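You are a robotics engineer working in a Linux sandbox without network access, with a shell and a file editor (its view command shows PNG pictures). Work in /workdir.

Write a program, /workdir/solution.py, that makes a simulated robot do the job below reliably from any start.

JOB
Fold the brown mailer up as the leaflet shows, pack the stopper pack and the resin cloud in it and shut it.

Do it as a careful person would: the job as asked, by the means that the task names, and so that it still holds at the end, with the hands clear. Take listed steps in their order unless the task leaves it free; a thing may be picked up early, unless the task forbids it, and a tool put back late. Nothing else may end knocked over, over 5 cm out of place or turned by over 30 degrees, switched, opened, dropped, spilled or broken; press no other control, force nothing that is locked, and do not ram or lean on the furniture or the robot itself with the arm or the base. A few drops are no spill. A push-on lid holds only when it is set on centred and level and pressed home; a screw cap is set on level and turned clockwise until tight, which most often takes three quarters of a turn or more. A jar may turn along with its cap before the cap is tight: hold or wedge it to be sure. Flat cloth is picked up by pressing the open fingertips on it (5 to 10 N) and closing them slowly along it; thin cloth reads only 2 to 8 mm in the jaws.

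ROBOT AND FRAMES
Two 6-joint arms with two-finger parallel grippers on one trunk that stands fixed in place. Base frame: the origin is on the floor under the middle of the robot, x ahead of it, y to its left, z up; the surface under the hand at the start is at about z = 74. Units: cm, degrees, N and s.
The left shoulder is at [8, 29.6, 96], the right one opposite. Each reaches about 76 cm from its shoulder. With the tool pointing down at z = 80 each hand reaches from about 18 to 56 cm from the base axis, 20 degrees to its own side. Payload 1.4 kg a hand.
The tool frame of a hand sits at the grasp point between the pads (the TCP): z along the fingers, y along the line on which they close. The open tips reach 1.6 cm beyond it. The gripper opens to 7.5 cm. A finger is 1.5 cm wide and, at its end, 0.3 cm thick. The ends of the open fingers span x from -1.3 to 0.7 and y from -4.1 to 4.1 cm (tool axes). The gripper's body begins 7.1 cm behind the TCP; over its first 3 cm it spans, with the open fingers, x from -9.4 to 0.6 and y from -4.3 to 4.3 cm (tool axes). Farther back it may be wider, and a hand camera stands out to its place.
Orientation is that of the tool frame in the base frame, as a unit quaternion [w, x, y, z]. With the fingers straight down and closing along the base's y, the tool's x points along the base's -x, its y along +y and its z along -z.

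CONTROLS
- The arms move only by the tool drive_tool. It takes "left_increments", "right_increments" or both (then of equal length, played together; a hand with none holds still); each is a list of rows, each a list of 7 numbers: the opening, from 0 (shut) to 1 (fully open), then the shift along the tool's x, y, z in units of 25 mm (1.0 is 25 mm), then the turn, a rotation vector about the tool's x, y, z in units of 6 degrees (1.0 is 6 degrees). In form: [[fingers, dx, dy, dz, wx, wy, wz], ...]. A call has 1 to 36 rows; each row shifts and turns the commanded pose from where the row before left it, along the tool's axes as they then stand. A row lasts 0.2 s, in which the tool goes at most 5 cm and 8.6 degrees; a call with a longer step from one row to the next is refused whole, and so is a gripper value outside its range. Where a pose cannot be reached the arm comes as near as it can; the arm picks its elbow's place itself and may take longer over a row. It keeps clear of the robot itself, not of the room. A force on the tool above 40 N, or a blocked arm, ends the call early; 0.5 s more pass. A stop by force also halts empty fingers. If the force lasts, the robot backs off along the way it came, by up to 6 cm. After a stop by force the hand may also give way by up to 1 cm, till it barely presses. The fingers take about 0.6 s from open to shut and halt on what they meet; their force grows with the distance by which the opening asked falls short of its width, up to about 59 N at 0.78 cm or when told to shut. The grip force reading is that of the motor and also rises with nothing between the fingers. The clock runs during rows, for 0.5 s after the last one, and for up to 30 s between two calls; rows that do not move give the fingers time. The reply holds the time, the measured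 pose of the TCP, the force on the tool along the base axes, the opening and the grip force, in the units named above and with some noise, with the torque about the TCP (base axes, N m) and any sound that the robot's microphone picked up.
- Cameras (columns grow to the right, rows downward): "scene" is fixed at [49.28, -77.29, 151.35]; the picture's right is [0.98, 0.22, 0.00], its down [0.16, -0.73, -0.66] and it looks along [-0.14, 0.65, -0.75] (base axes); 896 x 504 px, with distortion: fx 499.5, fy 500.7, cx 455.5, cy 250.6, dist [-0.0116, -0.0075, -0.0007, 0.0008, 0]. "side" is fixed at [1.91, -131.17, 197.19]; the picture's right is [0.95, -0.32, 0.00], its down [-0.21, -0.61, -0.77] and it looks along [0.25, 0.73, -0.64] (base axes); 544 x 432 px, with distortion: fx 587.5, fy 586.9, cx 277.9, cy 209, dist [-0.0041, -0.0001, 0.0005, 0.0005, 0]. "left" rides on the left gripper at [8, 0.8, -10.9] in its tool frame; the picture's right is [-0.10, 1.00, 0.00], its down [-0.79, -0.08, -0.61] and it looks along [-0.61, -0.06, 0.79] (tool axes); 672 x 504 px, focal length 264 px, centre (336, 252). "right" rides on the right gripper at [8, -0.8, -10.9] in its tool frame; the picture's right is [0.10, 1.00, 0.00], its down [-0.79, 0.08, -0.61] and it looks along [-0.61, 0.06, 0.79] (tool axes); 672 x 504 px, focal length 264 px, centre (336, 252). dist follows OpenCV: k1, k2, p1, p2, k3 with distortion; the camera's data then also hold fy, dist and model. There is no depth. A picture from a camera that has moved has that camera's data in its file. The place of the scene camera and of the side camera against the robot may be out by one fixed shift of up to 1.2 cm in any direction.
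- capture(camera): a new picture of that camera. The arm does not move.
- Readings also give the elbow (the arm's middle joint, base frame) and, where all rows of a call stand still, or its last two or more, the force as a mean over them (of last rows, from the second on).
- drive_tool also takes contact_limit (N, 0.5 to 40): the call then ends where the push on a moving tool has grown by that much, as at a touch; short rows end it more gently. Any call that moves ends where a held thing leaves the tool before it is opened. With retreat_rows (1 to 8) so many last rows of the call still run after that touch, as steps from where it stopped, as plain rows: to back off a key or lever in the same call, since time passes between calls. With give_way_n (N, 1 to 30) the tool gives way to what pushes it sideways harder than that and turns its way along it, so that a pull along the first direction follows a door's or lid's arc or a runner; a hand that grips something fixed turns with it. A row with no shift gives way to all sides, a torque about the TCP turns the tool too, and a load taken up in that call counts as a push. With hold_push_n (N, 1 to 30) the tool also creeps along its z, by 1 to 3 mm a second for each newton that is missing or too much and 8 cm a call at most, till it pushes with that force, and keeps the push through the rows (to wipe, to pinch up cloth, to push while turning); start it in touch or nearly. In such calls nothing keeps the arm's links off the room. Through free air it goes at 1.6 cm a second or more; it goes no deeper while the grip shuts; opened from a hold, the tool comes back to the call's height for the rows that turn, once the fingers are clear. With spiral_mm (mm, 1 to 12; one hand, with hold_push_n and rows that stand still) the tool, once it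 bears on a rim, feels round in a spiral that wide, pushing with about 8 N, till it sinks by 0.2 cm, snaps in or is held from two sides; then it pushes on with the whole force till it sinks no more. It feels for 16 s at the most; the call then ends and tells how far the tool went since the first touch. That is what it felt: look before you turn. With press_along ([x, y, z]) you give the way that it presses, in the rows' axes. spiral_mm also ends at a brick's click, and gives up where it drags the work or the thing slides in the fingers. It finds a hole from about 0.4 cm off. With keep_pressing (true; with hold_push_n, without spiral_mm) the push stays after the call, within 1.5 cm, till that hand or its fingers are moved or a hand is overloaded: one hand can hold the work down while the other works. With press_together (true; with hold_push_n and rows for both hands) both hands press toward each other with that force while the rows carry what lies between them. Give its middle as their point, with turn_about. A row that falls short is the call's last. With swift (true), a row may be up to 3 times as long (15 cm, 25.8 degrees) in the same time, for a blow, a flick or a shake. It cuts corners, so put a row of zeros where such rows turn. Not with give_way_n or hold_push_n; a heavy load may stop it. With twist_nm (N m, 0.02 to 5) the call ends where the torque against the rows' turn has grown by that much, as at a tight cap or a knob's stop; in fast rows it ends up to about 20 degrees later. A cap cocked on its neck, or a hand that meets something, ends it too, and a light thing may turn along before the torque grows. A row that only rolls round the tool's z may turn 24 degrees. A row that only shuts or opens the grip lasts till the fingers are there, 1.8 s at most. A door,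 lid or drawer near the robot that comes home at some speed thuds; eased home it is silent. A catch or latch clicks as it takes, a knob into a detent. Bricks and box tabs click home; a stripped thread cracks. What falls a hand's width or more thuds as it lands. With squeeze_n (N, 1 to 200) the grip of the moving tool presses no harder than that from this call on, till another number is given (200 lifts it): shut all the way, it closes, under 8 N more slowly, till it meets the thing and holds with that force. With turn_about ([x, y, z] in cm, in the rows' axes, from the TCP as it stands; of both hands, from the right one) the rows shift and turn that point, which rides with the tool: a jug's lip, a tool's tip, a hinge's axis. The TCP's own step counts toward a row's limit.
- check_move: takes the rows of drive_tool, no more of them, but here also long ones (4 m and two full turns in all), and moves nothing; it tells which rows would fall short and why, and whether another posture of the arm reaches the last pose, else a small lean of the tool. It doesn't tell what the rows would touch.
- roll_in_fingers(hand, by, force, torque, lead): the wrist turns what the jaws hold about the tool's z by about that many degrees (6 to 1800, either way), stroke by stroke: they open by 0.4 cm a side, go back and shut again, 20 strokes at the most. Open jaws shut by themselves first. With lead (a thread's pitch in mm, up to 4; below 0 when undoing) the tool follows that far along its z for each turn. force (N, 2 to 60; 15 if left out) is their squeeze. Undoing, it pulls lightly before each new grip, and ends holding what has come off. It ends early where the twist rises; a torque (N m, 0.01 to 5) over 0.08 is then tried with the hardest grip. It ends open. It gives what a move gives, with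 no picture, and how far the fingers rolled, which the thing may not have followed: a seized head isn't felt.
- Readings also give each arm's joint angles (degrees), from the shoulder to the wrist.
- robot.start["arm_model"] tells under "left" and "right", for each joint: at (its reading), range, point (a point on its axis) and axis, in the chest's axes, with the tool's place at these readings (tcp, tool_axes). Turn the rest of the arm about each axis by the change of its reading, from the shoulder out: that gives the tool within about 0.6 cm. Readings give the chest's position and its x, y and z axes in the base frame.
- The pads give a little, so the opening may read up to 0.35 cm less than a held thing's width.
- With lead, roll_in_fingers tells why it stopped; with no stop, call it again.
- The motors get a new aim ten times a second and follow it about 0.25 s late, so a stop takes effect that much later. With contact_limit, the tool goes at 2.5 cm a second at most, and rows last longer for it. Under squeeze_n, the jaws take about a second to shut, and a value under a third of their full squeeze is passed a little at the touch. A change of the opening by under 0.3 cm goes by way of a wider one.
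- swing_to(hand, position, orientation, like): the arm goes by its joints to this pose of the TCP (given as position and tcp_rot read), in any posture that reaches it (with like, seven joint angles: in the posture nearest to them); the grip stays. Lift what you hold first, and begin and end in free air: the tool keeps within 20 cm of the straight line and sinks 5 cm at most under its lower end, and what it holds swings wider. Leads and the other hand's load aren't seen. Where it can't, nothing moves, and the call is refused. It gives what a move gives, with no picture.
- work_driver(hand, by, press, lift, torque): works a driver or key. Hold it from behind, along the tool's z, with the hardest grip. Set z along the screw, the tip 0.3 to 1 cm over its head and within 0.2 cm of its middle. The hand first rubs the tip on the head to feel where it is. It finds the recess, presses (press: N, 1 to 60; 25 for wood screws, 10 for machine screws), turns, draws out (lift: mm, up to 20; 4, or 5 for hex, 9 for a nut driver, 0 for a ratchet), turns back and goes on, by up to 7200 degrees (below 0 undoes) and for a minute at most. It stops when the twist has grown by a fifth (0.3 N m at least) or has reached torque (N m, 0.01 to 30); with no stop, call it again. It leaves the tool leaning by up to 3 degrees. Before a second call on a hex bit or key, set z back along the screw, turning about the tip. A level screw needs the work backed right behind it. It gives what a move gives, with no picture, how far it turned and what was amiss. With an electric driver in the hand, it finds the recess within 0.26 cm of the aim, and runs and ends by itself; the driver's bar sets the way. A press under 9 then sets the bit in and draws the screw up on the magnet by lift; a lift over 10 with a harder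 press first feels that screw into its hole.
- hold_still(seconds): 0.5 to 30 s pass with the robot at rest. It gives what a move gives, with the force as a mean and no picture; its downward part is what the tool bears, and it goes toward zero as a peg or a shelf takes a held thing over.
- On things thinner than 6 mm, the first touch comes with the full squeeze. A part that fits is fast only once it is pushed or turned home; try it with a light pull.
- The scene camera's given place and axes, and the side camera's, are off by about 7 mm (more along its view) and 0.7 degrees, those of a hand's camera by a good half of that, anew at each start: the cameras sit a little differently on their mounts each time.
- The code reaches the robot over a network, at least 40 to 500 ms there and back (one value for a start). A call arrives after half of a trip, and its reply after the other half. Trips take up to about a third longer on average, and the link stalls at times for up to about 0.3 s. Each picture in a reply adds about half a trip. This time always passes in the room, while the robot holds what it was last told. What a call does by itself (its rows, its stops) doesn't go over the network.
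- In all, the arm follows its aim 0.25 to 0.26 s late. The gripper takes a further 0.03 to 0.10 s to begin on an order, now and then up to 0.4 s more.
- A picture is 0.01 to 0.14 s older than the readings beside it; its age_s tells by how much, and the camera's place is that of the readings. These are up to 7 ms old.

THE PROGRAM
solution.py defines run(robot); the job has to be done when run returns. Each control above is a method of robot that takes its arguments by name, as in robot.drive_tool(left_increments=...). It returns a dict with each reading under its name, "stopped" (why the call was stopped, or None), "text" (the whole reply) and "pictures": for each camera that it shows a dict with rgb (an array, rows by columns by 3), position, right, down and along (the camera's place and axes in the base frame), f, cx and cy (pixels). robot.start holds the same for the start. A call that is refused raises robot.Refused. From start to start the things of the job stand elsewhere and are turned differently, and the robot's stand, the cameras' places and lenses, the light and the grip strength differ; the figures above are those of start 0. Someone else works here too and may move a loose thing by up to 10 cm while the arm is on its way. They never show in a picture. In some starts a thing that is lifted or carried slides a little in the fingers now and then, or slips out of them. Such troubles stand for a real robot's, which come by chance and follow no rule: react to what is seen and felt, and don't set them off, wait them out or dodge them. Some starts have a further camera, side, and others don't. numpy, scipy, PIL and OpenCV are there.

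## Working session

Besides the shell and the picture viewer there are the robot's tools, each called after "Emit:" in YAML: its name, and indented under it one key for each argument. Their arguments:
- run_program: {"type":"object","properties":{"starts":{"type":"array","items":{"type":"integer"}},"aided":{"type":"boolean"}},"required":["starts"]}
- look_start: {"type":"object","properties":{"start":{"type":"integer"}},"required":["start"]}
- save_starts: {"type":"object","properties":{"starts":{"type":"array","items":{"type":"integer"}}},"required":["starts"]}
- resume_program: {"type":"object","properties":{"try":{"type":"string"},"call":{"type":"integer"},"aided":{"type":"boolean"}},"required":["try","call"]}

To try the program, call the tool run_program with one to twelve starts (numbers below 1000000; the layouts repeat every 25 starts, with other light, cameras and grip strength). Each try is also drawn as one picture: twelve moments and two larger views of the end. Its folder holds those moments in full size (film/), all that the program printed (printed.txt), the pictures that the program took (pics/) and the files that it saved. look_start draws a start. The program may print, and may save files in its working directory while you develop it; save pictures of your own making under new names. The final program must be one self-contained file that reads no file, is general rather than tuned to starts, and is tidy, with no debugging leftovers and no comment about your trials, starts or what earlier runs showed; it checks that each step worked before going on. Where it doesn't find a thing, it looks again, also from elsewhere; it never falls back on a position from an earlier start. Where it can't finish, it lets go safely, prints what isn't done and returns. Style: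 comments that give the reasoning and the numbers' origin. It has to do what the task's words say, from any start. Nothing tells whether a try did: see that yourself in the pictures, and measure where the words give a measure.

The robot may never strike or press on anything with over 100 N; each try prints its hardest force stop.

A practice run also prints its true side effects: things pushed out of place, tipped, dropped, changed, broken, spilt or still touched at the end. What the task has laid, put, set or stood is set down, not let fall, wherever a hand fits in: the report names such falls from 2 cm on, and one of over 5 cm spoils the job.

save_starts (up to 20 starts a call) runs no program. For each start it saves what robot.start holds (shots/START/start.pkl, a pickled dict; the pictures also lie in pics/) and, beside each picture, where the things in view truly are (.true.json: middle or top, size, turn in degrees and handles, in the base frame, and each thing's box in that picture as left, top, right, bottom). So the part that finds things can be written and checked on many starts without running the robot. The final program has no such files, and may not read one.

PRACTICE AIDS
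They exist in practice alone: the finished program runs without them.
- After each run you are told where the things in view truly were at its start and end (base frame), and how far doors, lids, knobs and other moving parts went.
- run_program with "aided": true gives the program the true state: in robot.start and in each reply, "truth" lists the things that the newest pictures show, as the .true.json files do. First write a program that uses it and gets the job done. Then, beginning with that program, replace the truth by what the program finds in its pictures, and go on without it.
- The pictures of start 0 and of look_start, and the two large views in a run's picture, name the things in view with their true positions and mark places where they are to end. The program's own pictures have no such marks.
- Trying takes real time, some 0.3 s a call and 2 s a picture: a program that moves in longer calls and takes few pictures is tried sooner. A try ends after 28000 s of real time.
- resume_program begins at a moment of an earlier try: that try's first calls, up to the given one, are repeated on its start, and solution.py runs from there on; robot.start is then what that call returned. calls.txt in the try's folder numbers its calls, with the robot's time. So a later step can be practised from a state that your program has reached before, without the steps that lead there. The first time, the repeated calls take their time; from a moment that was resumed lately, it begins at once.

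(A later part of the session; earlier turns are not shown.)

```bash
cd /workdir && ls && wc -l src/* && cat src/k_fold.py src/l_run.py
```

```text
__pycache__
brief
clr.py
dev.py
dry
drys
ed.py
exp
fin
items
last
lg
ll
log.txt
lw
mk
mont
mvs
pics
runs
shots
show
sim
sm
solution.py
src
src_v1
src_v2
src_v3
src_v4
src_v5
src_v6
start0
t.py
t2.py
v
   184 src/a_base.py
    37 src/b_cam.py
   157 src/c_model.py
   233 src/d_fit.py
   109 src/e_state.py
   159 src/f_rig.py
   119 src/g_find.py
   242 src/h_paths.py
   293 src/i_bench.py
   213 src/j_items.py
   353 src/k_fold.py
    85 src/l_run.py
  2184 total


HOLDS = {front_grip: ("front", 4), front_bend: ("front", 4), lid_grip: ("back", 8)}  # the wall, the way in (cm)
# How a side may stand (outer wall, top, inner wall): latched, sprung back, or only partly raised.
SIDE_STATES = [(90, 80, 100), (50, 35, 65), (50, 20, 30), (48, 0, 0), (36, 0, 0), (24, 0, 0), (12, 0, 0), (0, 0, 0)]
# How the lid and its tuck flap may stand: shut, ajar with the flap inside, or sprung open.
LID_STATES = [(90, 95), (80, 102), (70, 106)] + [(lid, 62) for lid in range(0, 71, 10)]


class Folder:
    """The folds. A crease keeps about six tenths of what it is bent, more if held, so each is overbent."""

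    def __init__(self, bench):
        self.bench, self.rig, self.est = bench, bench.rig, bench.est
        self.holder = None  # the hand that holds the box by a wall
        self.grip_at = None  # its waypoint for each angle of that wall
        self.pin = None  # the hand that pins a flat side to the table
        self.finished = set()

    def go(self, hand, stops, step=1.5, turn=7, **options):
        self.rig.move({hand: [(s.pose(hand, self.est.box()), s.gap) for s in stops]}, step, turn, **options)
        trace_stop(self, hand, stops[-1])  # DEBUG

    def come(self, hand, stop):
        self.bench.travel(hand, stop.pose(hand, self.est.box()), stop.gap)
        trace_stop(self, hand, stop)  # DEBUG

    def clamp(self, hand):
        self.rig.move({hand: (None, 0)}, squeeze_n=200)
        if not self.has_card(hand):
            raise Failed("the jaws missed the card")

    def has_card(self, hand):
        return 0.08 < self.rig.opening(hand) < 0.8

    def furthest(self, hand, stop_at, angles):
        """The largest of the angles whose waypoint the arm reaches. A joint's stop may come 4 degrees early."""
        def reached(angle):
            stop, box = stop_at(angle), self.est.box()
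            poses = stop.pressing(0).pose(hand, box), self.est.read_pose(hand, stop.pose(hand, box))
            return all(joints_for(hand, T)[1] > 4 and self_clearance({hand: T}) > 0.3 for T in poses)

        return max(filter(reached, angles), default=angles[0])

    def fold(self, hand, lookout, likely, least, act, tries=4):
        """Work on a crease, the first of those whose likely angles are given, until it is seen to stay folded."""
        crease = next(iter(likely))
        if (crease, least) in self.finished:
            return
        for attempt in range(tries):
            log("== fold", crease, attempt)  # DEBUG
            try:
                act()
            except Failed as why:
                log("   failed:", why)  # DEBUG
                self.recover(hand)
            self.come(hand, lookout)
            if self.bench.inspect(hand, 0.8, **likely)[crease] >= least - attempt:
                return self.finished.add((crease, least))
        raise Failed(f"the crease '{crease}' does not stay folded")

    def recover(self, hand):
        """After a mishap the working hand draws back, and a hand that holds the box sets it straight."""
        self.rig.back_off(hand)
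        self.let_up()
        if self.holder == OTHER[hand]:
            self.go(self.holder, [self.grip_at()], 1, 4)
        else:
            self.holder = None
            self.bench.park(OTHER[hand])

    def hold_down(self, hand):
        self.come(hand, HOLD_DOWN.pressing(0).shifted(0, 0, 4))
        self.go(hand, [HOLD_DOWN.pressing(0).shifted(0, 0, 1.2)])
        self.pin = hand
        self.bench.bear_down({hand: HOLD_DOWN.pose(hand, self.est.box())}, HOLD_DOWN.press)

    def let_up(self):
        if self.pin:
            hand, self.pin = self.pin, None
            self.rig.move({hand: [pose(z * UP) @ self.rig.where(hand) for z in (0.5, 6)]}, 1.5)

    def take_hold(self, hand, grip_at):
        """Grip a standing wall, by which the box is then held and moved."""
        if (self.holder, self.grip_at) == (hand, grip_at):
            return
        wall, depth = HOLDS[grip_at]
        approach = grip_at(self.est.angles()[wall]).backed(depth + 1).shifted(2, 0, 0).opened(4)
        self.carry(together(hand, [grip_at(), approach]))
        self.let_go()
        self.bench.park(OTHER[hand])
        for tries_left in (2, 1, 0):
            self.come(hand, approach)
            angle = self.bench.inspect(hand, 0.8)[wall]
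            # Gripped a little high, the box is afterwards pressed lightly on the table.
            self.go(hand, [grip_at(angle).shifted(0, 0, 0.4).backed(by).opened(3.5) for by in (depth, 0)], 1)
            try:
                self.clamp(hand)
                return self.stand_up(hand, grip_at, angle)
            except Failed:
                self.rig.back_off(hand)
                if not tries_left:
                    raise

    def stand_up(self, hand, grip_at, angle):
        self.go(hand, [grip_at(a) for a in np.linspace(angle, 90, 5)], 1)
        self.holder, self.grip_at = hand, grip_at
        self.est.assume(HOLDS[grip_at][0], 90, 2)

    def let_go(self):
        if self.holder:
            hand, self.holder = self.holder, None
            wall, depth = HOLDS[self.grip_at]
            self.rig.move({hand: (None, 4.5)}, settle=1)
            self.go(hand, [self.grip_at(86).opened(4.5).backed(depth + 2)], 1.2)
            self.est.assume(wall, 84, 4)

    def carry(self, work):
        """If a hand holds the box, it moves it to where there is room for some work."""
        goal = self.holder and self.bench.better_spot(work + [{self.holder: self.grip_at()}], 14)
        if goal is not None:
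            self.bench.park(OTHER[self.holder])
            B = self.est.box()
            grip = inv(B) @ self.rig.aim(self.holder)
            self.rig.move({self.holder: [between(B, goal, s) @ grip for s in np.linspace(0, 1, 5)]}, 2, 5)
            self.est.assume_box(goal, 0.5, 3)

    def prise(self, hand):
        """Lift the front wall far enough off the table for a finger to get under it."""
        def act():
            self.bench.slide(prise_work(hand), 7)
            self.bench.park(OTHER[hand])
            path = Prise(max(self.est.angles()["front"], 0))
            self.come(hand, path.down.shifted(0, 0, 6))
            self.bench.inspect(hand, 0.3)
            self.go(hand, [path.down.shifted(0, 0, 1.2 + path.height)], 2.5)
            self.bench.inspect(hand, 0.3)
            self.go(hand, [path.down.shifted(0, 0, 0.8)], 0.6)
            drop = self.bench.bear_down({hand: path.standing(0).pose(hand, self.est.box())}, 17)[hand]
            closing = [path.standing(s).shifted(0, 0, -drop) for s in (0.25, 0.5, 0.75, 1)]
            self.go(hand, [s for s in closing for _ in range(2)], settle=2, squeeze_n=25)
            by = self.furthest(hand, path.rocked, range(30, 56, 2))
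            # Lifting the edge takes 4 N; a squeeze of 12 N holds it by friction without buckling the card.
            self.go(hand, [closing[-1].opened(path.rocked(0).gap)], settle=2, squeeze_n=12)
            self.go(hand, [path.rocked(a).shifted(0, 0, -drop) for a in np.linspace(0, by, 8)], 2, 8)
            self.rig.wait(5)
            rest = 0.56 * (by - 10)
            free = path.at(rest, path.closing).opened(path.gap)._replace(point=path.down.point)
            self.go(hand, [path.rocked(rest).pressing(15), *[free.pressing(15)] * 3,
                           free.shifted(0, 0, 0.35), free.shifted(3, 0, 1.8)], 0.6, 4)

        self.fold(hand, Prise.LOOKOUT, {"front": range(0, 41, 10)}, 16, act, 7)

    def scoop_front(self, hand):
        """Get the low front wall into the jaws and stand it up."""
        self.bench.slide(scoop_work(hand), 2)
        self.hold_down(OTHER[hand])
        self.come(hand, Stop(vec(7, -11, 7), rx(25) @ inward(0, 20), 3))
        angle = self.bench.inspect(hand)["front"]
        under = front_scoop(angle, 3).shifted(0, -0.5, 0)
        self.go(hand, [under.backed(2.8), under], 1)
        self.go(hand, [front_scoop(angle, 1.4), front_scoop(50, 0.4)], 0.5)
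        self.clamp(hand)
        self.let_up()
        self.bench.park(OTHER[hand])
        self.stand_up(hand, front_bend, 50)

    def raise_front(self):
        hand = self.bench.best_hand(prise_work, self.est.box())[0]

        def act():
            if self.est.angles()["front"] < 10:
                self.prise(hand)
            if self.est.angles()["front"] < 50:
                self.scoop_front(hand)
            self.take_hold(hand, front_bend)
            self.carry(front_work(hand))
            most = self.furthest(hand, front_bend, range(120, 141))
            log("most", hand, most)  # DEBUG
            # At 142 degrees the ears bear on the side panels; the wall is pressed against that stop.
            push = [front_push(most, most + s * (148 - most), 12 * s) for s in (0.3, 0.6, 1)]
            self.go(hand, [front_bend(a) for a in np.linspace(90, most, 10)] + push, 1, 5)
            self.rig.wait(HOLD)
            self.go(hand, push[::-1] + [front_bend(a).opened(0.5) for a in np.linspace(most, 90, 6)], 1)
            self.let_go()

        self.fold(hand, WALL_LOOKOUT, {"front": range(0, 85, 12)}, 82, act)

    def take_back(self, hand, lift):
        """Get the back wall's ear into the jaws, and return that wall's angle."""
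        angle, other = self.est.angles()["back"], OTHER[hand]
        self.take_hold(other, front_grip)
        self.carry(back_work(hand))
        lowering = [tipping(hand, s, lift) for s in np.linspace(np.interp(angle, (0, 40), (1, 0)), 0, 5)]
        grip = (lowering[0][hand] if angle < 45 else back_grip(angle)).opened(FULL_GAP)
        self.come(hand, grip.backed(5.5))
        self.bench.inspect(hand)
        self.go(other, [stops[other] for stops in lowering[::-1]], 1, 3, settle=2)
        self.go(hand, [grip.backed(by).shifted(0, 0, -0.3 * by) for by in (4.5, 0)], 0.8)
        self.clamp(hand)
        if angle < 45:
            self.rig.move({h: [stops[h].pose(h, self.est.box()) for stops in lowering] for h in HANDS}, 0.6, 3)
        trace_stop(self, hand, back_grip(45))  # DEBUG
        return max(angle, 45)

    def raise_back(self):
        hand = self.bench.best_hand(back_work, self.est.box())[0]
        lifts = iter((1.1, 3.5, 0, 2.3))  # if the ear is missed, it is offered at another height

        def act():
            self.go(hand, [back_grip(a) for a in np.linspace(self.take_back(hand, next(lifts)), 90, 6)], 1, 5)
            self.est.assume("back", 90, 5)
            self.let_go()
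            self.bench.park(OTHER[hand])
            most = self.furthest(hand, back_grip, range(120, 143))
            log("most", hand, most)  # DEBUG
            self.go(hand, [back_grip(a) for a in np.linspace(90, most, 6)], 1, 5)
            self.rig.wait(HOLD)
            self.go(hand, [back_grip(a, 0.5) for a in np.linspace(most, 84, 6)] + [back_grip(84, 3), back_grip(84, 3).backed(5)], 1)

        self.fold(hand, STAND_OFF, {"back": range(0, 81, 10)}, 76, act)

    def stand_by(self, hand, grip_at, stops):
        """The other hand holds the box where this one has room, and this one looks at it."""
        for tries_left in (2, 1, 0):
            self.take_hold(OTHER[hand], grip_at)
            self.carry(together(hand, stops + [STAND_OFF], grip_at()))
            self.come(hand, STAND_OFF)
            self.bench.inspect(hand, 0.8)
            if self.held_straight() or not tries_left:
                return
            self.let_go()

    def held_straight(self):
        """False if the box, as last seen, has slipped in the holder's jaws or out of them."""
        slip = pose_change(self.grip_at().pose(self.holder, self.est.box()), self.rig.where(self.holder))
        log("slip", slip.round(1))  # DEBUG
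        return self.has_card(self.holder) and np.linalg.norm(slip[:3]) < 2.2 and np.linalg.norm(slip[3:]) < 6.5

    def fold_ear(self, hand, wall):
        crease = wall + "_ear" + LETTER[hand]
        most, least = (160, 83) if wall == "front" else (163, 72)

        def act():
            start = ear_push(wall, self.est.angles()[crease] - 28)
            self.go(hand, [start.shifted(4.5, 0, 2), start], 3)
            self.go(hand, [ear_push(wall, a) for a in np.linspace(self.est.angles()[crease] - 28, most, 13)], 0.7)
            self.rig.wait(4)
            self.go(hand, [ear_push(wall, a) for a in np.linspace(most, 65, 5)] + [ear_push(wall, 65).backed(5)], 1.2)

        self.fold(hand, EAR_LOOKOUT, {crease: range(0, 97, 12)}, least, act)

    def roll_side(self, hand):
        """Raise a side wall, roll it over the ears and press its tab home."""
        rig = self.rig
        names = [part + LETTER[hand] for part in ("outer", "top", "inner")]

        def scoop():
            # The holder tips the box by 7 degrees, so that the fingertips get under the far end.
            grip = rig.aim(self.holder)
            pivot = self.est.box() @ pose((-8.84 * SIDE[hand], 0, 0))
            self.go(hand, [SIDE_SCOOP[0].shifted(-2, -1, 5), SIDE_SCOOP[0]], 3)
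            rig.move({self.holder: pivot @ pose(R=ry(-7 * SIDE[hand])) @ inv(pivot) @ grip}, 1, 3)
            try:
                self.go(hand, SIDE_SCOOP[1:] + [side_stroke(12, 45, 0)], 0.7)
            finally:
                rig.move({self.holder: grip}, 0.5, 3)

        def act():
            outer, top, inner = (self.est.angles()[name] for name in names)
            total = outer + top + inner
            if total < 12:
                scoop()
            elif top + inner < 45:
                gap = np.interp(total, (55, 90), (0, FULL_GAP))
                touch = side_stroke(90, 45, gap)._replace(p=on("innerR", 19.8, -1, -1, outerR=outer, topR=top, innerR=inner))
                self.go(hand, [touch.shifted(5, 0, 5), touch.shifted(5, 0, 0), touch], 2)
            else:
                # A side that has sprung back is gathered in: the outer finger stands it up again.
                wide = Stop(vec(9.2, -1, 3.3), SIDE_ROLL[90].R, FULL_GAP, finger(-1, FULL_GAP))
                self.go(hand, [wide.shifted(7.5, 0, 4), wide.shifted(6, 0, 0)], 2)
                self.go(hand, [wide], 0.8)
                total = 135
            self.go(hand, [stop for angle, stop in SIDE_ROLL.items() if angle > 1.2 * total], 0.8)
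            self.go(hand, [side_pinch(1.6, 0, 1.3)], 0.3)
            self.go(hand, [side_pinch(1.3, -3)], 0.5, settle=4, squeeze_n=22)
            for z in (0.8, 0.3, -0.1):
                if "click" not in rig.reply["text"]:
                    self.go(hand, [side_pinch(z, -5)], 0.3)
            self.go(hand, [side_pinch(1.6), side_pinch(2.2, 0, 3), side_pinch(6, 0, 5), side_pinch(12, 0, FULL_GAP)],
                    squeeze_n=200)

        # A side whose tab has not taken springs back to about 50 degrees.
        self.fold(hand, STAND_OFF, dict(zip(names, zip(*SIDE_STATES))), 74, act)
        for name, angle in zip(names, SIDE_STATES[0]):
            self.est.assume(name, angle, 0.5)

    def fold_wing(self, hand):
        """Pinched flat against the lid, a wing comes back to just square."""
        crease = "wing" + LETTER[hand]

        def act():
            angle, back = self.est.angles()[crease], self.est.angles()["back"]
            if angle < 40:
                astride = wing_grip(angle, back)._replace(gap=6.5, point=TIP)
                self.go(hand, [astride.backed(6), astride], 2)
                self.clamp(hand)
                self.go(hand, [wing_grip(a) for a in np.linspace(angle, 135, 15)], 0.7, 6)
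                self.go(hand, [wing_grip(a) for a in (110, 85)] + [wing_grip(85).backed(5)], 1.2)
            self.go(hand, [wing_pinch(15, 0, 4), wing_pinch(15, 3.2, 6)], 3)
            self.go(hand, [wing_pinch(10, 3.2, 6), wing_pinch(7, 2.5, 6), wing_pinch(5, 2.8, 5)], 0.9)
            self.go(hand, [wing_pinch(4.2, 3.8, 3.3), wing_pinch(4.4, 5.0, 0.6)], 0.5, settle=1)
            self.go(hand, [wing_pinch(5, 3, 5), wing_pinch(8, 2.3, 6), wing_pinch(14, 2.3, 6)], 1.2)

        self.fold(hand, LID_LOOKOUT, {crease: range(0, 97, 13)}, 78, act)

    def fold_tuck(self, hand):
        def act():
            angles = self.est.angles()
            tuck, back = angles["tuck"], angles["back"] + 0.65 * angles["lid"]
            astride = tuck_grip(tuck, back)._replace(gap=6, point=TIP)
            self.go(hand, [astride.shifted(8, 0, 5), astride.shifted(0, 0, 4.5), astride], 2)
            self.clamp(hand)
            self.go(hand, [tuck_grip(a, press=9) for a in np.linspace(tuck, 80, 9)], 1, 5)
            # The wrist turns no further; the upper finger pushes on alone, and the lid gives way a little.
            self.go(hand, [tuck_grip(80 + 42 * s, 89 - 3 * s, min(5 * s, 3), 6) for s in np.linspace(0.1, 1, 6)], 0.5, 5)
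            self.rig.wait(3)
            # That has pushed the back wall back; it is drawn upright again before the flap is let go.
            self.go(hand, [tuck_grip(*state) for state in ((105, 86, 3), (85, 87, 1), (75, 88), (75, 88), (68, 93), (62, 92, 1))], 0.7)
            self.go(hand, [tuck_grip(45, 91, 3), tuck_grip(45, 91, 3).backed(6)], 1.2)

        self.fold(hand, LID_LOOKOUT, {"tuck": range(0, 73, 12)}, 44, act)

    def shut(self, hand):
        """Only the tuck flap's spring against the front wall holds the lid, so it is bent no further than needed."""
        def act():
            back, lid, tuck = (self.est.angles()[name] for name in ("back", "lid", "tuck"))
            if lid < 62 or tuck < 80:
                over = lid_fork(lid, tuck, back, 5, 0).shifted(0, 0, 3.5 + lid / 12)
                self.go(hand, [over.shifted(8, 0, 3), over], 2)
                # The rear finger closes in only once it is below the corner.
                self.go(hand, [lid_fork(lid, *state) for state in (
                    (tuck, back, 5, 0), (85, 92, 3, 1), (105, 92, 2, 2), (120, 91, 1, 3), (120, 90))], 0.6, 5)
                # At 120 degrees the flap's end passes 1.4 cm inside the front wall.
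                self.go(hand, [lid_fork(a, 120) for a in np.linspace(lid, 70, 8)], 0.7, 5)
                self.go(hand, [lid_press(78, gap=3), lid_press(80)], 0.7, 5)
            else:
                self.go(hand, [lid_press(lid, press=0).shifted(0, 0, z) for z in (6, 1)], 2)
            self.go(hand, [lid_press(88), lid_press(92, press=7)], 0.7, 5)
            self.rig.wait(HOLD)
            self.go(hand, [lid_press(90, press=0).shifted(0, 0, z) for z in (1, 11)], 1)

        self.fold(hand, STAND_OFF, dict(zip(("lid", "tuck"), zip(*LID_STATES))), 86, act)


class Job:
    """The leaflet's steps."""

    def __init__(self, robot):
        self.bench = Bench(Rig(robot))
        self.folder, self.packer = Folder(self.bench), Packer(self.bench)

    def steps(self):
        # Until one side is latched the walls are free to lean, so the first is rolled while the lid holds the back one.
        return [("finding the mailer and the items", self.bench.survey),
                ("moving the items out of the way", self.packer.clear_away),
                ("the front wall", self.folder.raise_front),
                ("the back wall", self.folder.raise_back),
                ("the right ears", lambda: self.ears("right")),
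                ("the left ears", lambda: self.ears("left")),
                ("the left side wall", lambda: self.side("left", lid_grip)),
                ("the right side wall", lambda: self.side("right", front_grip)),
                ("packing the items", self.pack),
                ("the lid's wings", self.wings),
                ("the tuck flap and the lid", self.lid),
                ("taking the hands away", self.bench.park)]

    def ears(self, hand):
        self.folder.stand_by(hand, front_grip, EAR_WORK)
        self.folder.fold_ear(hand, "back")
        self.folder.fold_ear(hand, "front")

    def side(self, hand, grip_at):
        self.folder.stand_by(hand, grip_at, SIDE_WORK)
        self.folder.roll_side(hand)

    def pack(self):
        self.folder.carry(PACK_WORK)
        self.folder.let_go()
        self.bench.park()
        for name in list(self.bench.items):
            self.packer.pack(name)

    def wings(self):
        for hand in HANDS:
            self.folder.stand_by(hand, front_grip, WING_WORK)
            self.folder.fold_wing(hand)

    def lid(self):
        bench, folder = self.bench, self.folder
        hand = bench.best_hand(lid_work, bench.est.box())[0]
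        folder.carry(lid_work(hand))
        folder.let_go()
        bench.park(OTHER[hand])
        folder.come(hand, LID_LOOKOUT)
        bench.inspect(hand)
        folder.fold_tuck(hand)
        folder.shut(hand)

    def withdraw(self):
        """Let go of everything and take the hands away, as far as that can be done."""
        rig = self.bench.rig
        self.folder.holder = self.folder.pin = None
        if self.bench.table is None:
            return  # nothing has been touched yet
        for hand in HANDS:
            if not self.bench.parked(hand):
                rig.back_off(hand)
        for hand in HANDS:
            with suppress(Failed):
                self.bench.park(hand)


def run(robot):
    job = Job(robot)
    steps, failures = job.steps(), 0
    while steps:
        name, step = steps[0]
        try:
            step()
            steps, failures = steps[1:], 0
        except (Failed, ValueError) as why:
            job.withdraw()
            failures += 1
            if failures == 3:
                print(f"Gave up at {name}: {why}. Not done: {', '.join(name for name, _ in steps)}.")
                return
    print("The mailer is folded, packed and shut.")
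```

```bash
cd /workdir && cat src/h_paths.py
```

```text
SIDE = {"left": -1, "right": 1}
OTHER = {"left": "right", "right": "left"}
LETTER = {"left": "L", "right": "R"}
CORNER = vec(0.5, 0, 1.6)  # the corner of the tips that is lowest when the tool leans over its camera


class Stop(NamedTuple):
    """A waypoint of the right hand in the box frame: the tool's point at p, pressing down (N)."""

    p: np.ndarray
    R: np.ndarray
    gap: float = 0.0
    point: np.ndarray = TIP
    press: float = 0.0

    def shifted(self, *by):
        return self._replace(p=np.add(self.p, by))

    def backed(self, by):
        return self.shifted(*-by * self.R[:, 2])

    def opened(self, gap):
        return self._replace(gap=gap)

    def pressing(self, press):
        return self._replace(press=press)

    def folded(self, panel, **angles):
        """Carried along with a panel as the creases turn by these angles."""
        T = panel_poses(angles)[panel]
        return self._replace(p=apply(T, self.p), R=T[:3, :3] @ self.R)

    def tipped(self, u, by):
        """Carried along as the box is tipped about a line on the table, at u."""
        return self._replace(p=(u, 0, 0) + ry(by) @ (self.p - (u, 0, 0)), R=ry(by) @ self.R)

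    def pose(self, hand, box):
        """The pose to command, mirrored for the left hand."""
        s = SIDE[hand]
        T = box @ np.diag((s, 1, 1, 1)) @ tip_at(self.p, self.R, self.point) @ np.diag((1, s, 1, 1))
        return pushing(hand, T, -self.press * UP, self.point * (1, s, 1)) if self.press else T


def on(panel, u, v, z=0.0, **angles):
    """Where a point of the flat blank gets to when it is folded."""
    return apply(panel_poses(angles)[panel], (u, v, z))


def finger(side, gap):
    """The tip of the finger on one side of the tool's y."""
    return TIP + (0, side * max(gap, BOARD) / 2, 0)


def inward(turn, tilt, roll=0):
    """The tool tilted toward the box, its tail turned and its camera rolled toward the front."""
    return facing(lean(180 - turn, tilt), lean(-turn, 90)) @ rz(roll)


def forward(tilt):
    """The tool tilted toward the lid, closing along the box."""
    return facing(lean(90, tilt), (0, -1, 0))


STAND_OFF = Stop(vec(17, -3, 13), inward(10, 50), FULL_GAP)  # clear of an unfolded wing
EAR_LOOKOUT = Stop(vec(16, 0, 11), inward(0, 45), 2)  # midway, so that no ear is seen edge on
WALL_LOOKOUT = Stop(vec(17, 2, 10), inward(0, 35), 4.5)
HOLD = 30
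LID_LOOKOUT = Stop(vec(15, -6, 19), inward(25, 66), FULL_GAP)
HOLD_DOWN = Stop(vec(19.5, -1.5, 0.2), forward(28), 0, CORNER, 12)


class Prise:
    """One fingertip stands inside the front wall's crease, the other catches its edge, and the hand rocks over."""

    WIDTH = 6.25
    LOOKOUT = Stop(vec(8, -6, 8), inward(10, 15), FULL_GAP)

    def __init__(self, angle=0):
        span, self.height = self.WIDTH * cosd(angle), self.WIDTH * sind(angle)
        self.gap = min(FULL_GAP, span + 1.4)
        self.v = self.gap - span - 5.65
        self.closing = self.gap - span + 0.1  # brings the inner tip just up to the crease
        self.down = self.at(-3.5, 0)

    def at(self, angle, closed, press=0):
        gap = self.gap - closed
        p = vec(6, self.v - 0.5 * closed, 0.25 - 0.3 * sind(max(angle, 0)))
        return Stop(p, rx(-angle) @ inward(0, 0), gap, finger(-1, gap), press)

    def standing(self, share):
        """Pressing on both tips while they close. At a lean of about 2 degrees, which this sweeps
        through, the outer one is on the table and the inner one on the board."""
        s = self.at(-3.5 + 2.3 * share, share * self.closing)
        return Stop(s.p + s.R @ (TIP - s.point), s.R, s.gap, TIP, 17)

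    def rocked(self, angle):
        return self.at(angle, self.closing, 21).opened(self.WIDTH - 0.8)


def front_grip(angle=90, gap=0, u=4.8, tilt=40):
    """The jaws on the front wall, the outer finger lying against it, leaving room for the other hand."""
    upright = Stop(vec(u, -5.15 + max(gap - BOARD, 0) / 2, 4.3), inward(0, tilt), gap)
    return upright.folded("front", front=angle - 90)


def front_bend(angle=90, gap=0):
    """The grip for bending that wall, just beside its thumb notch."""
    return front_grip(angle, gap, 2.4, 20)


def front_scoop(angle, gap):
    """The outer finger under the low front wall; leaning further than for 50 degrees, the wrist meets the robot."""
    return front_bend(50, gap).shifted(*on("front", 0, -11.4, front=angle) - on("front", 0, -11.4, front=50))


def back_grip(angle, gap=0):
    """The jaws on a back ear. Bending the ear a little keeps the wrist off the table and in range."""
    bent = np.interp(angle, (30, 60, 90, 146), (27, 8, 0, -20))
    flat = Stop(vec(10.9, 8.8, BOARD / 2), facing(lean(213, 90), (0, -1, 0)), gap)
    return flat.folded("back_earR", back=angle, back_earR=bent)


def tipping(hand, share, lift=1.1):
    """The holder tips the blank and lifts it. Its back sags, which leaves the far ear 3.5 to 7 cm high."""
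    return {hand: back_grip(45 - 15 * share).shifted(0, 0.5 * share, 2.4 * share),
            OTHER[hand]: front_grip(90 - 4 * share).tipped(21.9, 10 * share).shifted(0, 0, lift * share)}


def lid_grip(angle=90, gap=0):
    """The jaws across a wing onto the lid, whose crease is still stiff, so that they hold the back wall."""
    return Stop(vec(6.8, 15.65, BOARD / 2), facing(lean(210, 90), (0, -1, 0)), gap).folded("lid", back=angle + 1)


def front_push(most, angle, press):
    """Past the most that the wrist turns, the jaws open a little and the upper finger pushes the wall on."""
    R, play = front_bend(most).R, 2.5 * sind(angle - most)  # the wall reaches 2.5 cm in between the fingers
    return Stop(front_bend(angle).p, R, BOARD + play, TIP + (0, np.sign(R[2, 1]) * play / 2, 0), press)


def ear_push(wall, angle):
    """The shut tips behind an ear; low on the back ear, so as to pass under the wing."""
    if wall == "front":
        return Stop(on("front_earR", 11.8, -8.0, -0.45, front=90, front_earR=angle), inward(0, 43))
    p = on("back_earR", 11.9, 6.3, -0.45, back=86, back_earR=angle)
    p[2] = np.interp(angle, (30, 80, 160), (1.7, 1.9, 1.1))
    return Stop(p, inward(np.interp(angle, (0, 150), (20, 38)), 56, 90))


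def side_stroke(total, tilt=45, gap=None):
    """The inner fingertip near the inner wall's end, with the side folded this far in all.

    It slides toward that end as the wall comes down, which pulls the narrow top level.
    Without a gap given, the other finger stands just outside the outer wall."""
    def way(a):
        return vec(cosd(a), 0, sind(a))

    outer, top = min(total, 90), min(total, np.interp(total, (230, 260), (180, 165)))
    end = vec(8.84, -1, BOARD / 2) + 6.3 * way(outer) + 0.67 * way(top) + 6.2 * way(total)
    spare = np.interp(total, (45, 90, 180, 255), (1.6, 2.6, 2.9, 1.4))
    p = end - spare * way(max(total, 45)) + 0.15 * way(max(total, 45) - 90)
    if gap is None:
        gap = min((9.05 - p[0]) / cosd(tilt), FULL_GAP)
    return Stop(p, ry(tilt) @ forward(28), gap, TIP + (0, gap / 2, 0))


SIDE_SCOOP = [side_stroke(9, 45, 0).shifted(*d) for d in ((4.5, 0, 1.5), (3, 0, 0), (-0.3, 0, 0))]
SIDE_ROLL = {a[0]: side_stroke(*a) for a in (
    (25, 45, 0), (35, 45, 0), (45, 45, 0), (55, 45, 0), (67, 45, 3), (78, 45, 6), (90, 45, 7.5), (110, 45, 7.5),
    (130, 45, 7.5), (150, 45), (170, 40), (190, 25), (205, 13), (225, 4), (240, 0), (255, 0))}


def side_pinch(z, roll=0, gap=0):
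    """The jaws astride the doubled side wall."""
    return Stop(vec(8.5, -1, z), ry(roll) @ forward(28), gap)


def wing_grip(angle, back=88):
    """The jaws on a wing, which they twist, since a push would fold the lid. Past 60 degrees one finger pushes on."""
    gap = np.interp(angle, (60, 85), (0, 2.6))
    p = on("wingR", 11.0, 15.9, back=back, wingR=angle)
    return Stop(p, rx(-3) @ inward(np.clip(angle, 0, 60), 60), gap, finger(-1, gap))


def wing_pinch(u, v, gap):
    """One finger behind the lid, the other at (u, v) before the wing."""
    return Stop(vec(u, v, 13), rx(-2) @ inward(0, 58), gap, finger(1, gap))


def tuck_grip(angle, back=89, gap=0, press=0):
    """The jaws on the tuck flap of the upright lid; pressing down keeps the box from tipping."""
    wrist = np.interp(angle, (3, 80, 130), (3, 80, 65))
    return Stop(on("tuck", 0, 24.6, back=back, tuck=angle), rx(wrist) @ inward(0, 42), gap, finger(-1, gap), press)


def lid_fork(lid, tuck, back=90, wider=0, press=3):
    """The jaws astride the lid's front corner, one tip on the tuck flap and the other on the lid."""
    hinge, corner = (on("lid", 0, v, back=back, lid=lid) for v in (11.45, 21.43))
    p = on("tuck", 0, np.interp(tuck, (90, 120), (25.8, 24.9)), back=back, lid=lid, tuck=tuck)
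    wrist = rx(np.interp(lid, (8, 64), (0, 48)))
    R, up = wrist @ inward(0, 45), wrist @ UP
    on_lid = corner + (hinge - corner) * np.clip((p - corner) @ up / ((hinge - corner) @ up), 0, 1)
    gap = min((p - on_lid) @ R[:, 1] + 0.4 + wider, FULL_GAP)
    return Stop(p, R, gap, finger(1, gap), press)


def lid_press(lid, press=3, gap=6):
    """The rear fingertip on the lid, the other one out before the front wall."""
    return Stop(on("lid", 0, 18.8, back=90, lid=lid), rx(12) @ inward(0, 45), gap, finger(-1, gap), press)


def together(hand, stops, other=None):
    """Pairs of waypoints for a working hand and the one that holds the box meanwhile."""
    return [{hand: s, OTHER[hand]: other} if other else {hand: s} for s in stops]


def scoop_work(hand):
    return together(hand, [front_scoop(20, 3).backed(2.8)], HOLD_DOWN)


def prise_work(hand):
    return together(hand, [Prise().at(42, 1.5), Prise().down]) + scoop_work(hand)


def front_work(hand):
    return together(hand, [front_bend(138), front_bend(90)])


def back_work(hand):
    return [{hand: back_grip(132)}, tipping(hand, 1), tipping(hand, 0), {hand: tipping(hand, 1)[hand].backed(5.5)}]


EAR_WORK = [ear_push(wall, a) for wall in ("back", "front") for a in (-28, 150)]
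SIDE_WORK = SIDE_SCOOP[:2] + [SIDE_ROLL[a] for a in (45, 90, 150, 190, 255)]
WING_WORK = [wing_grip(-10, 84).backed(6), wing_grip(-10, 84), wing_grip(60), wing_grip(130),
             wing_pinch(14, 2.7, 6), wing_pinch(4.4, 5, 1)]


def lid_work(hand):
    return together(hand, [tuck_grip(80, press=9), tuck_grip(0, 85).shifted(0, 0, 4.5), lid_fork(66, 120),
                           lid_press(92), LID_LOOKOUT])
```

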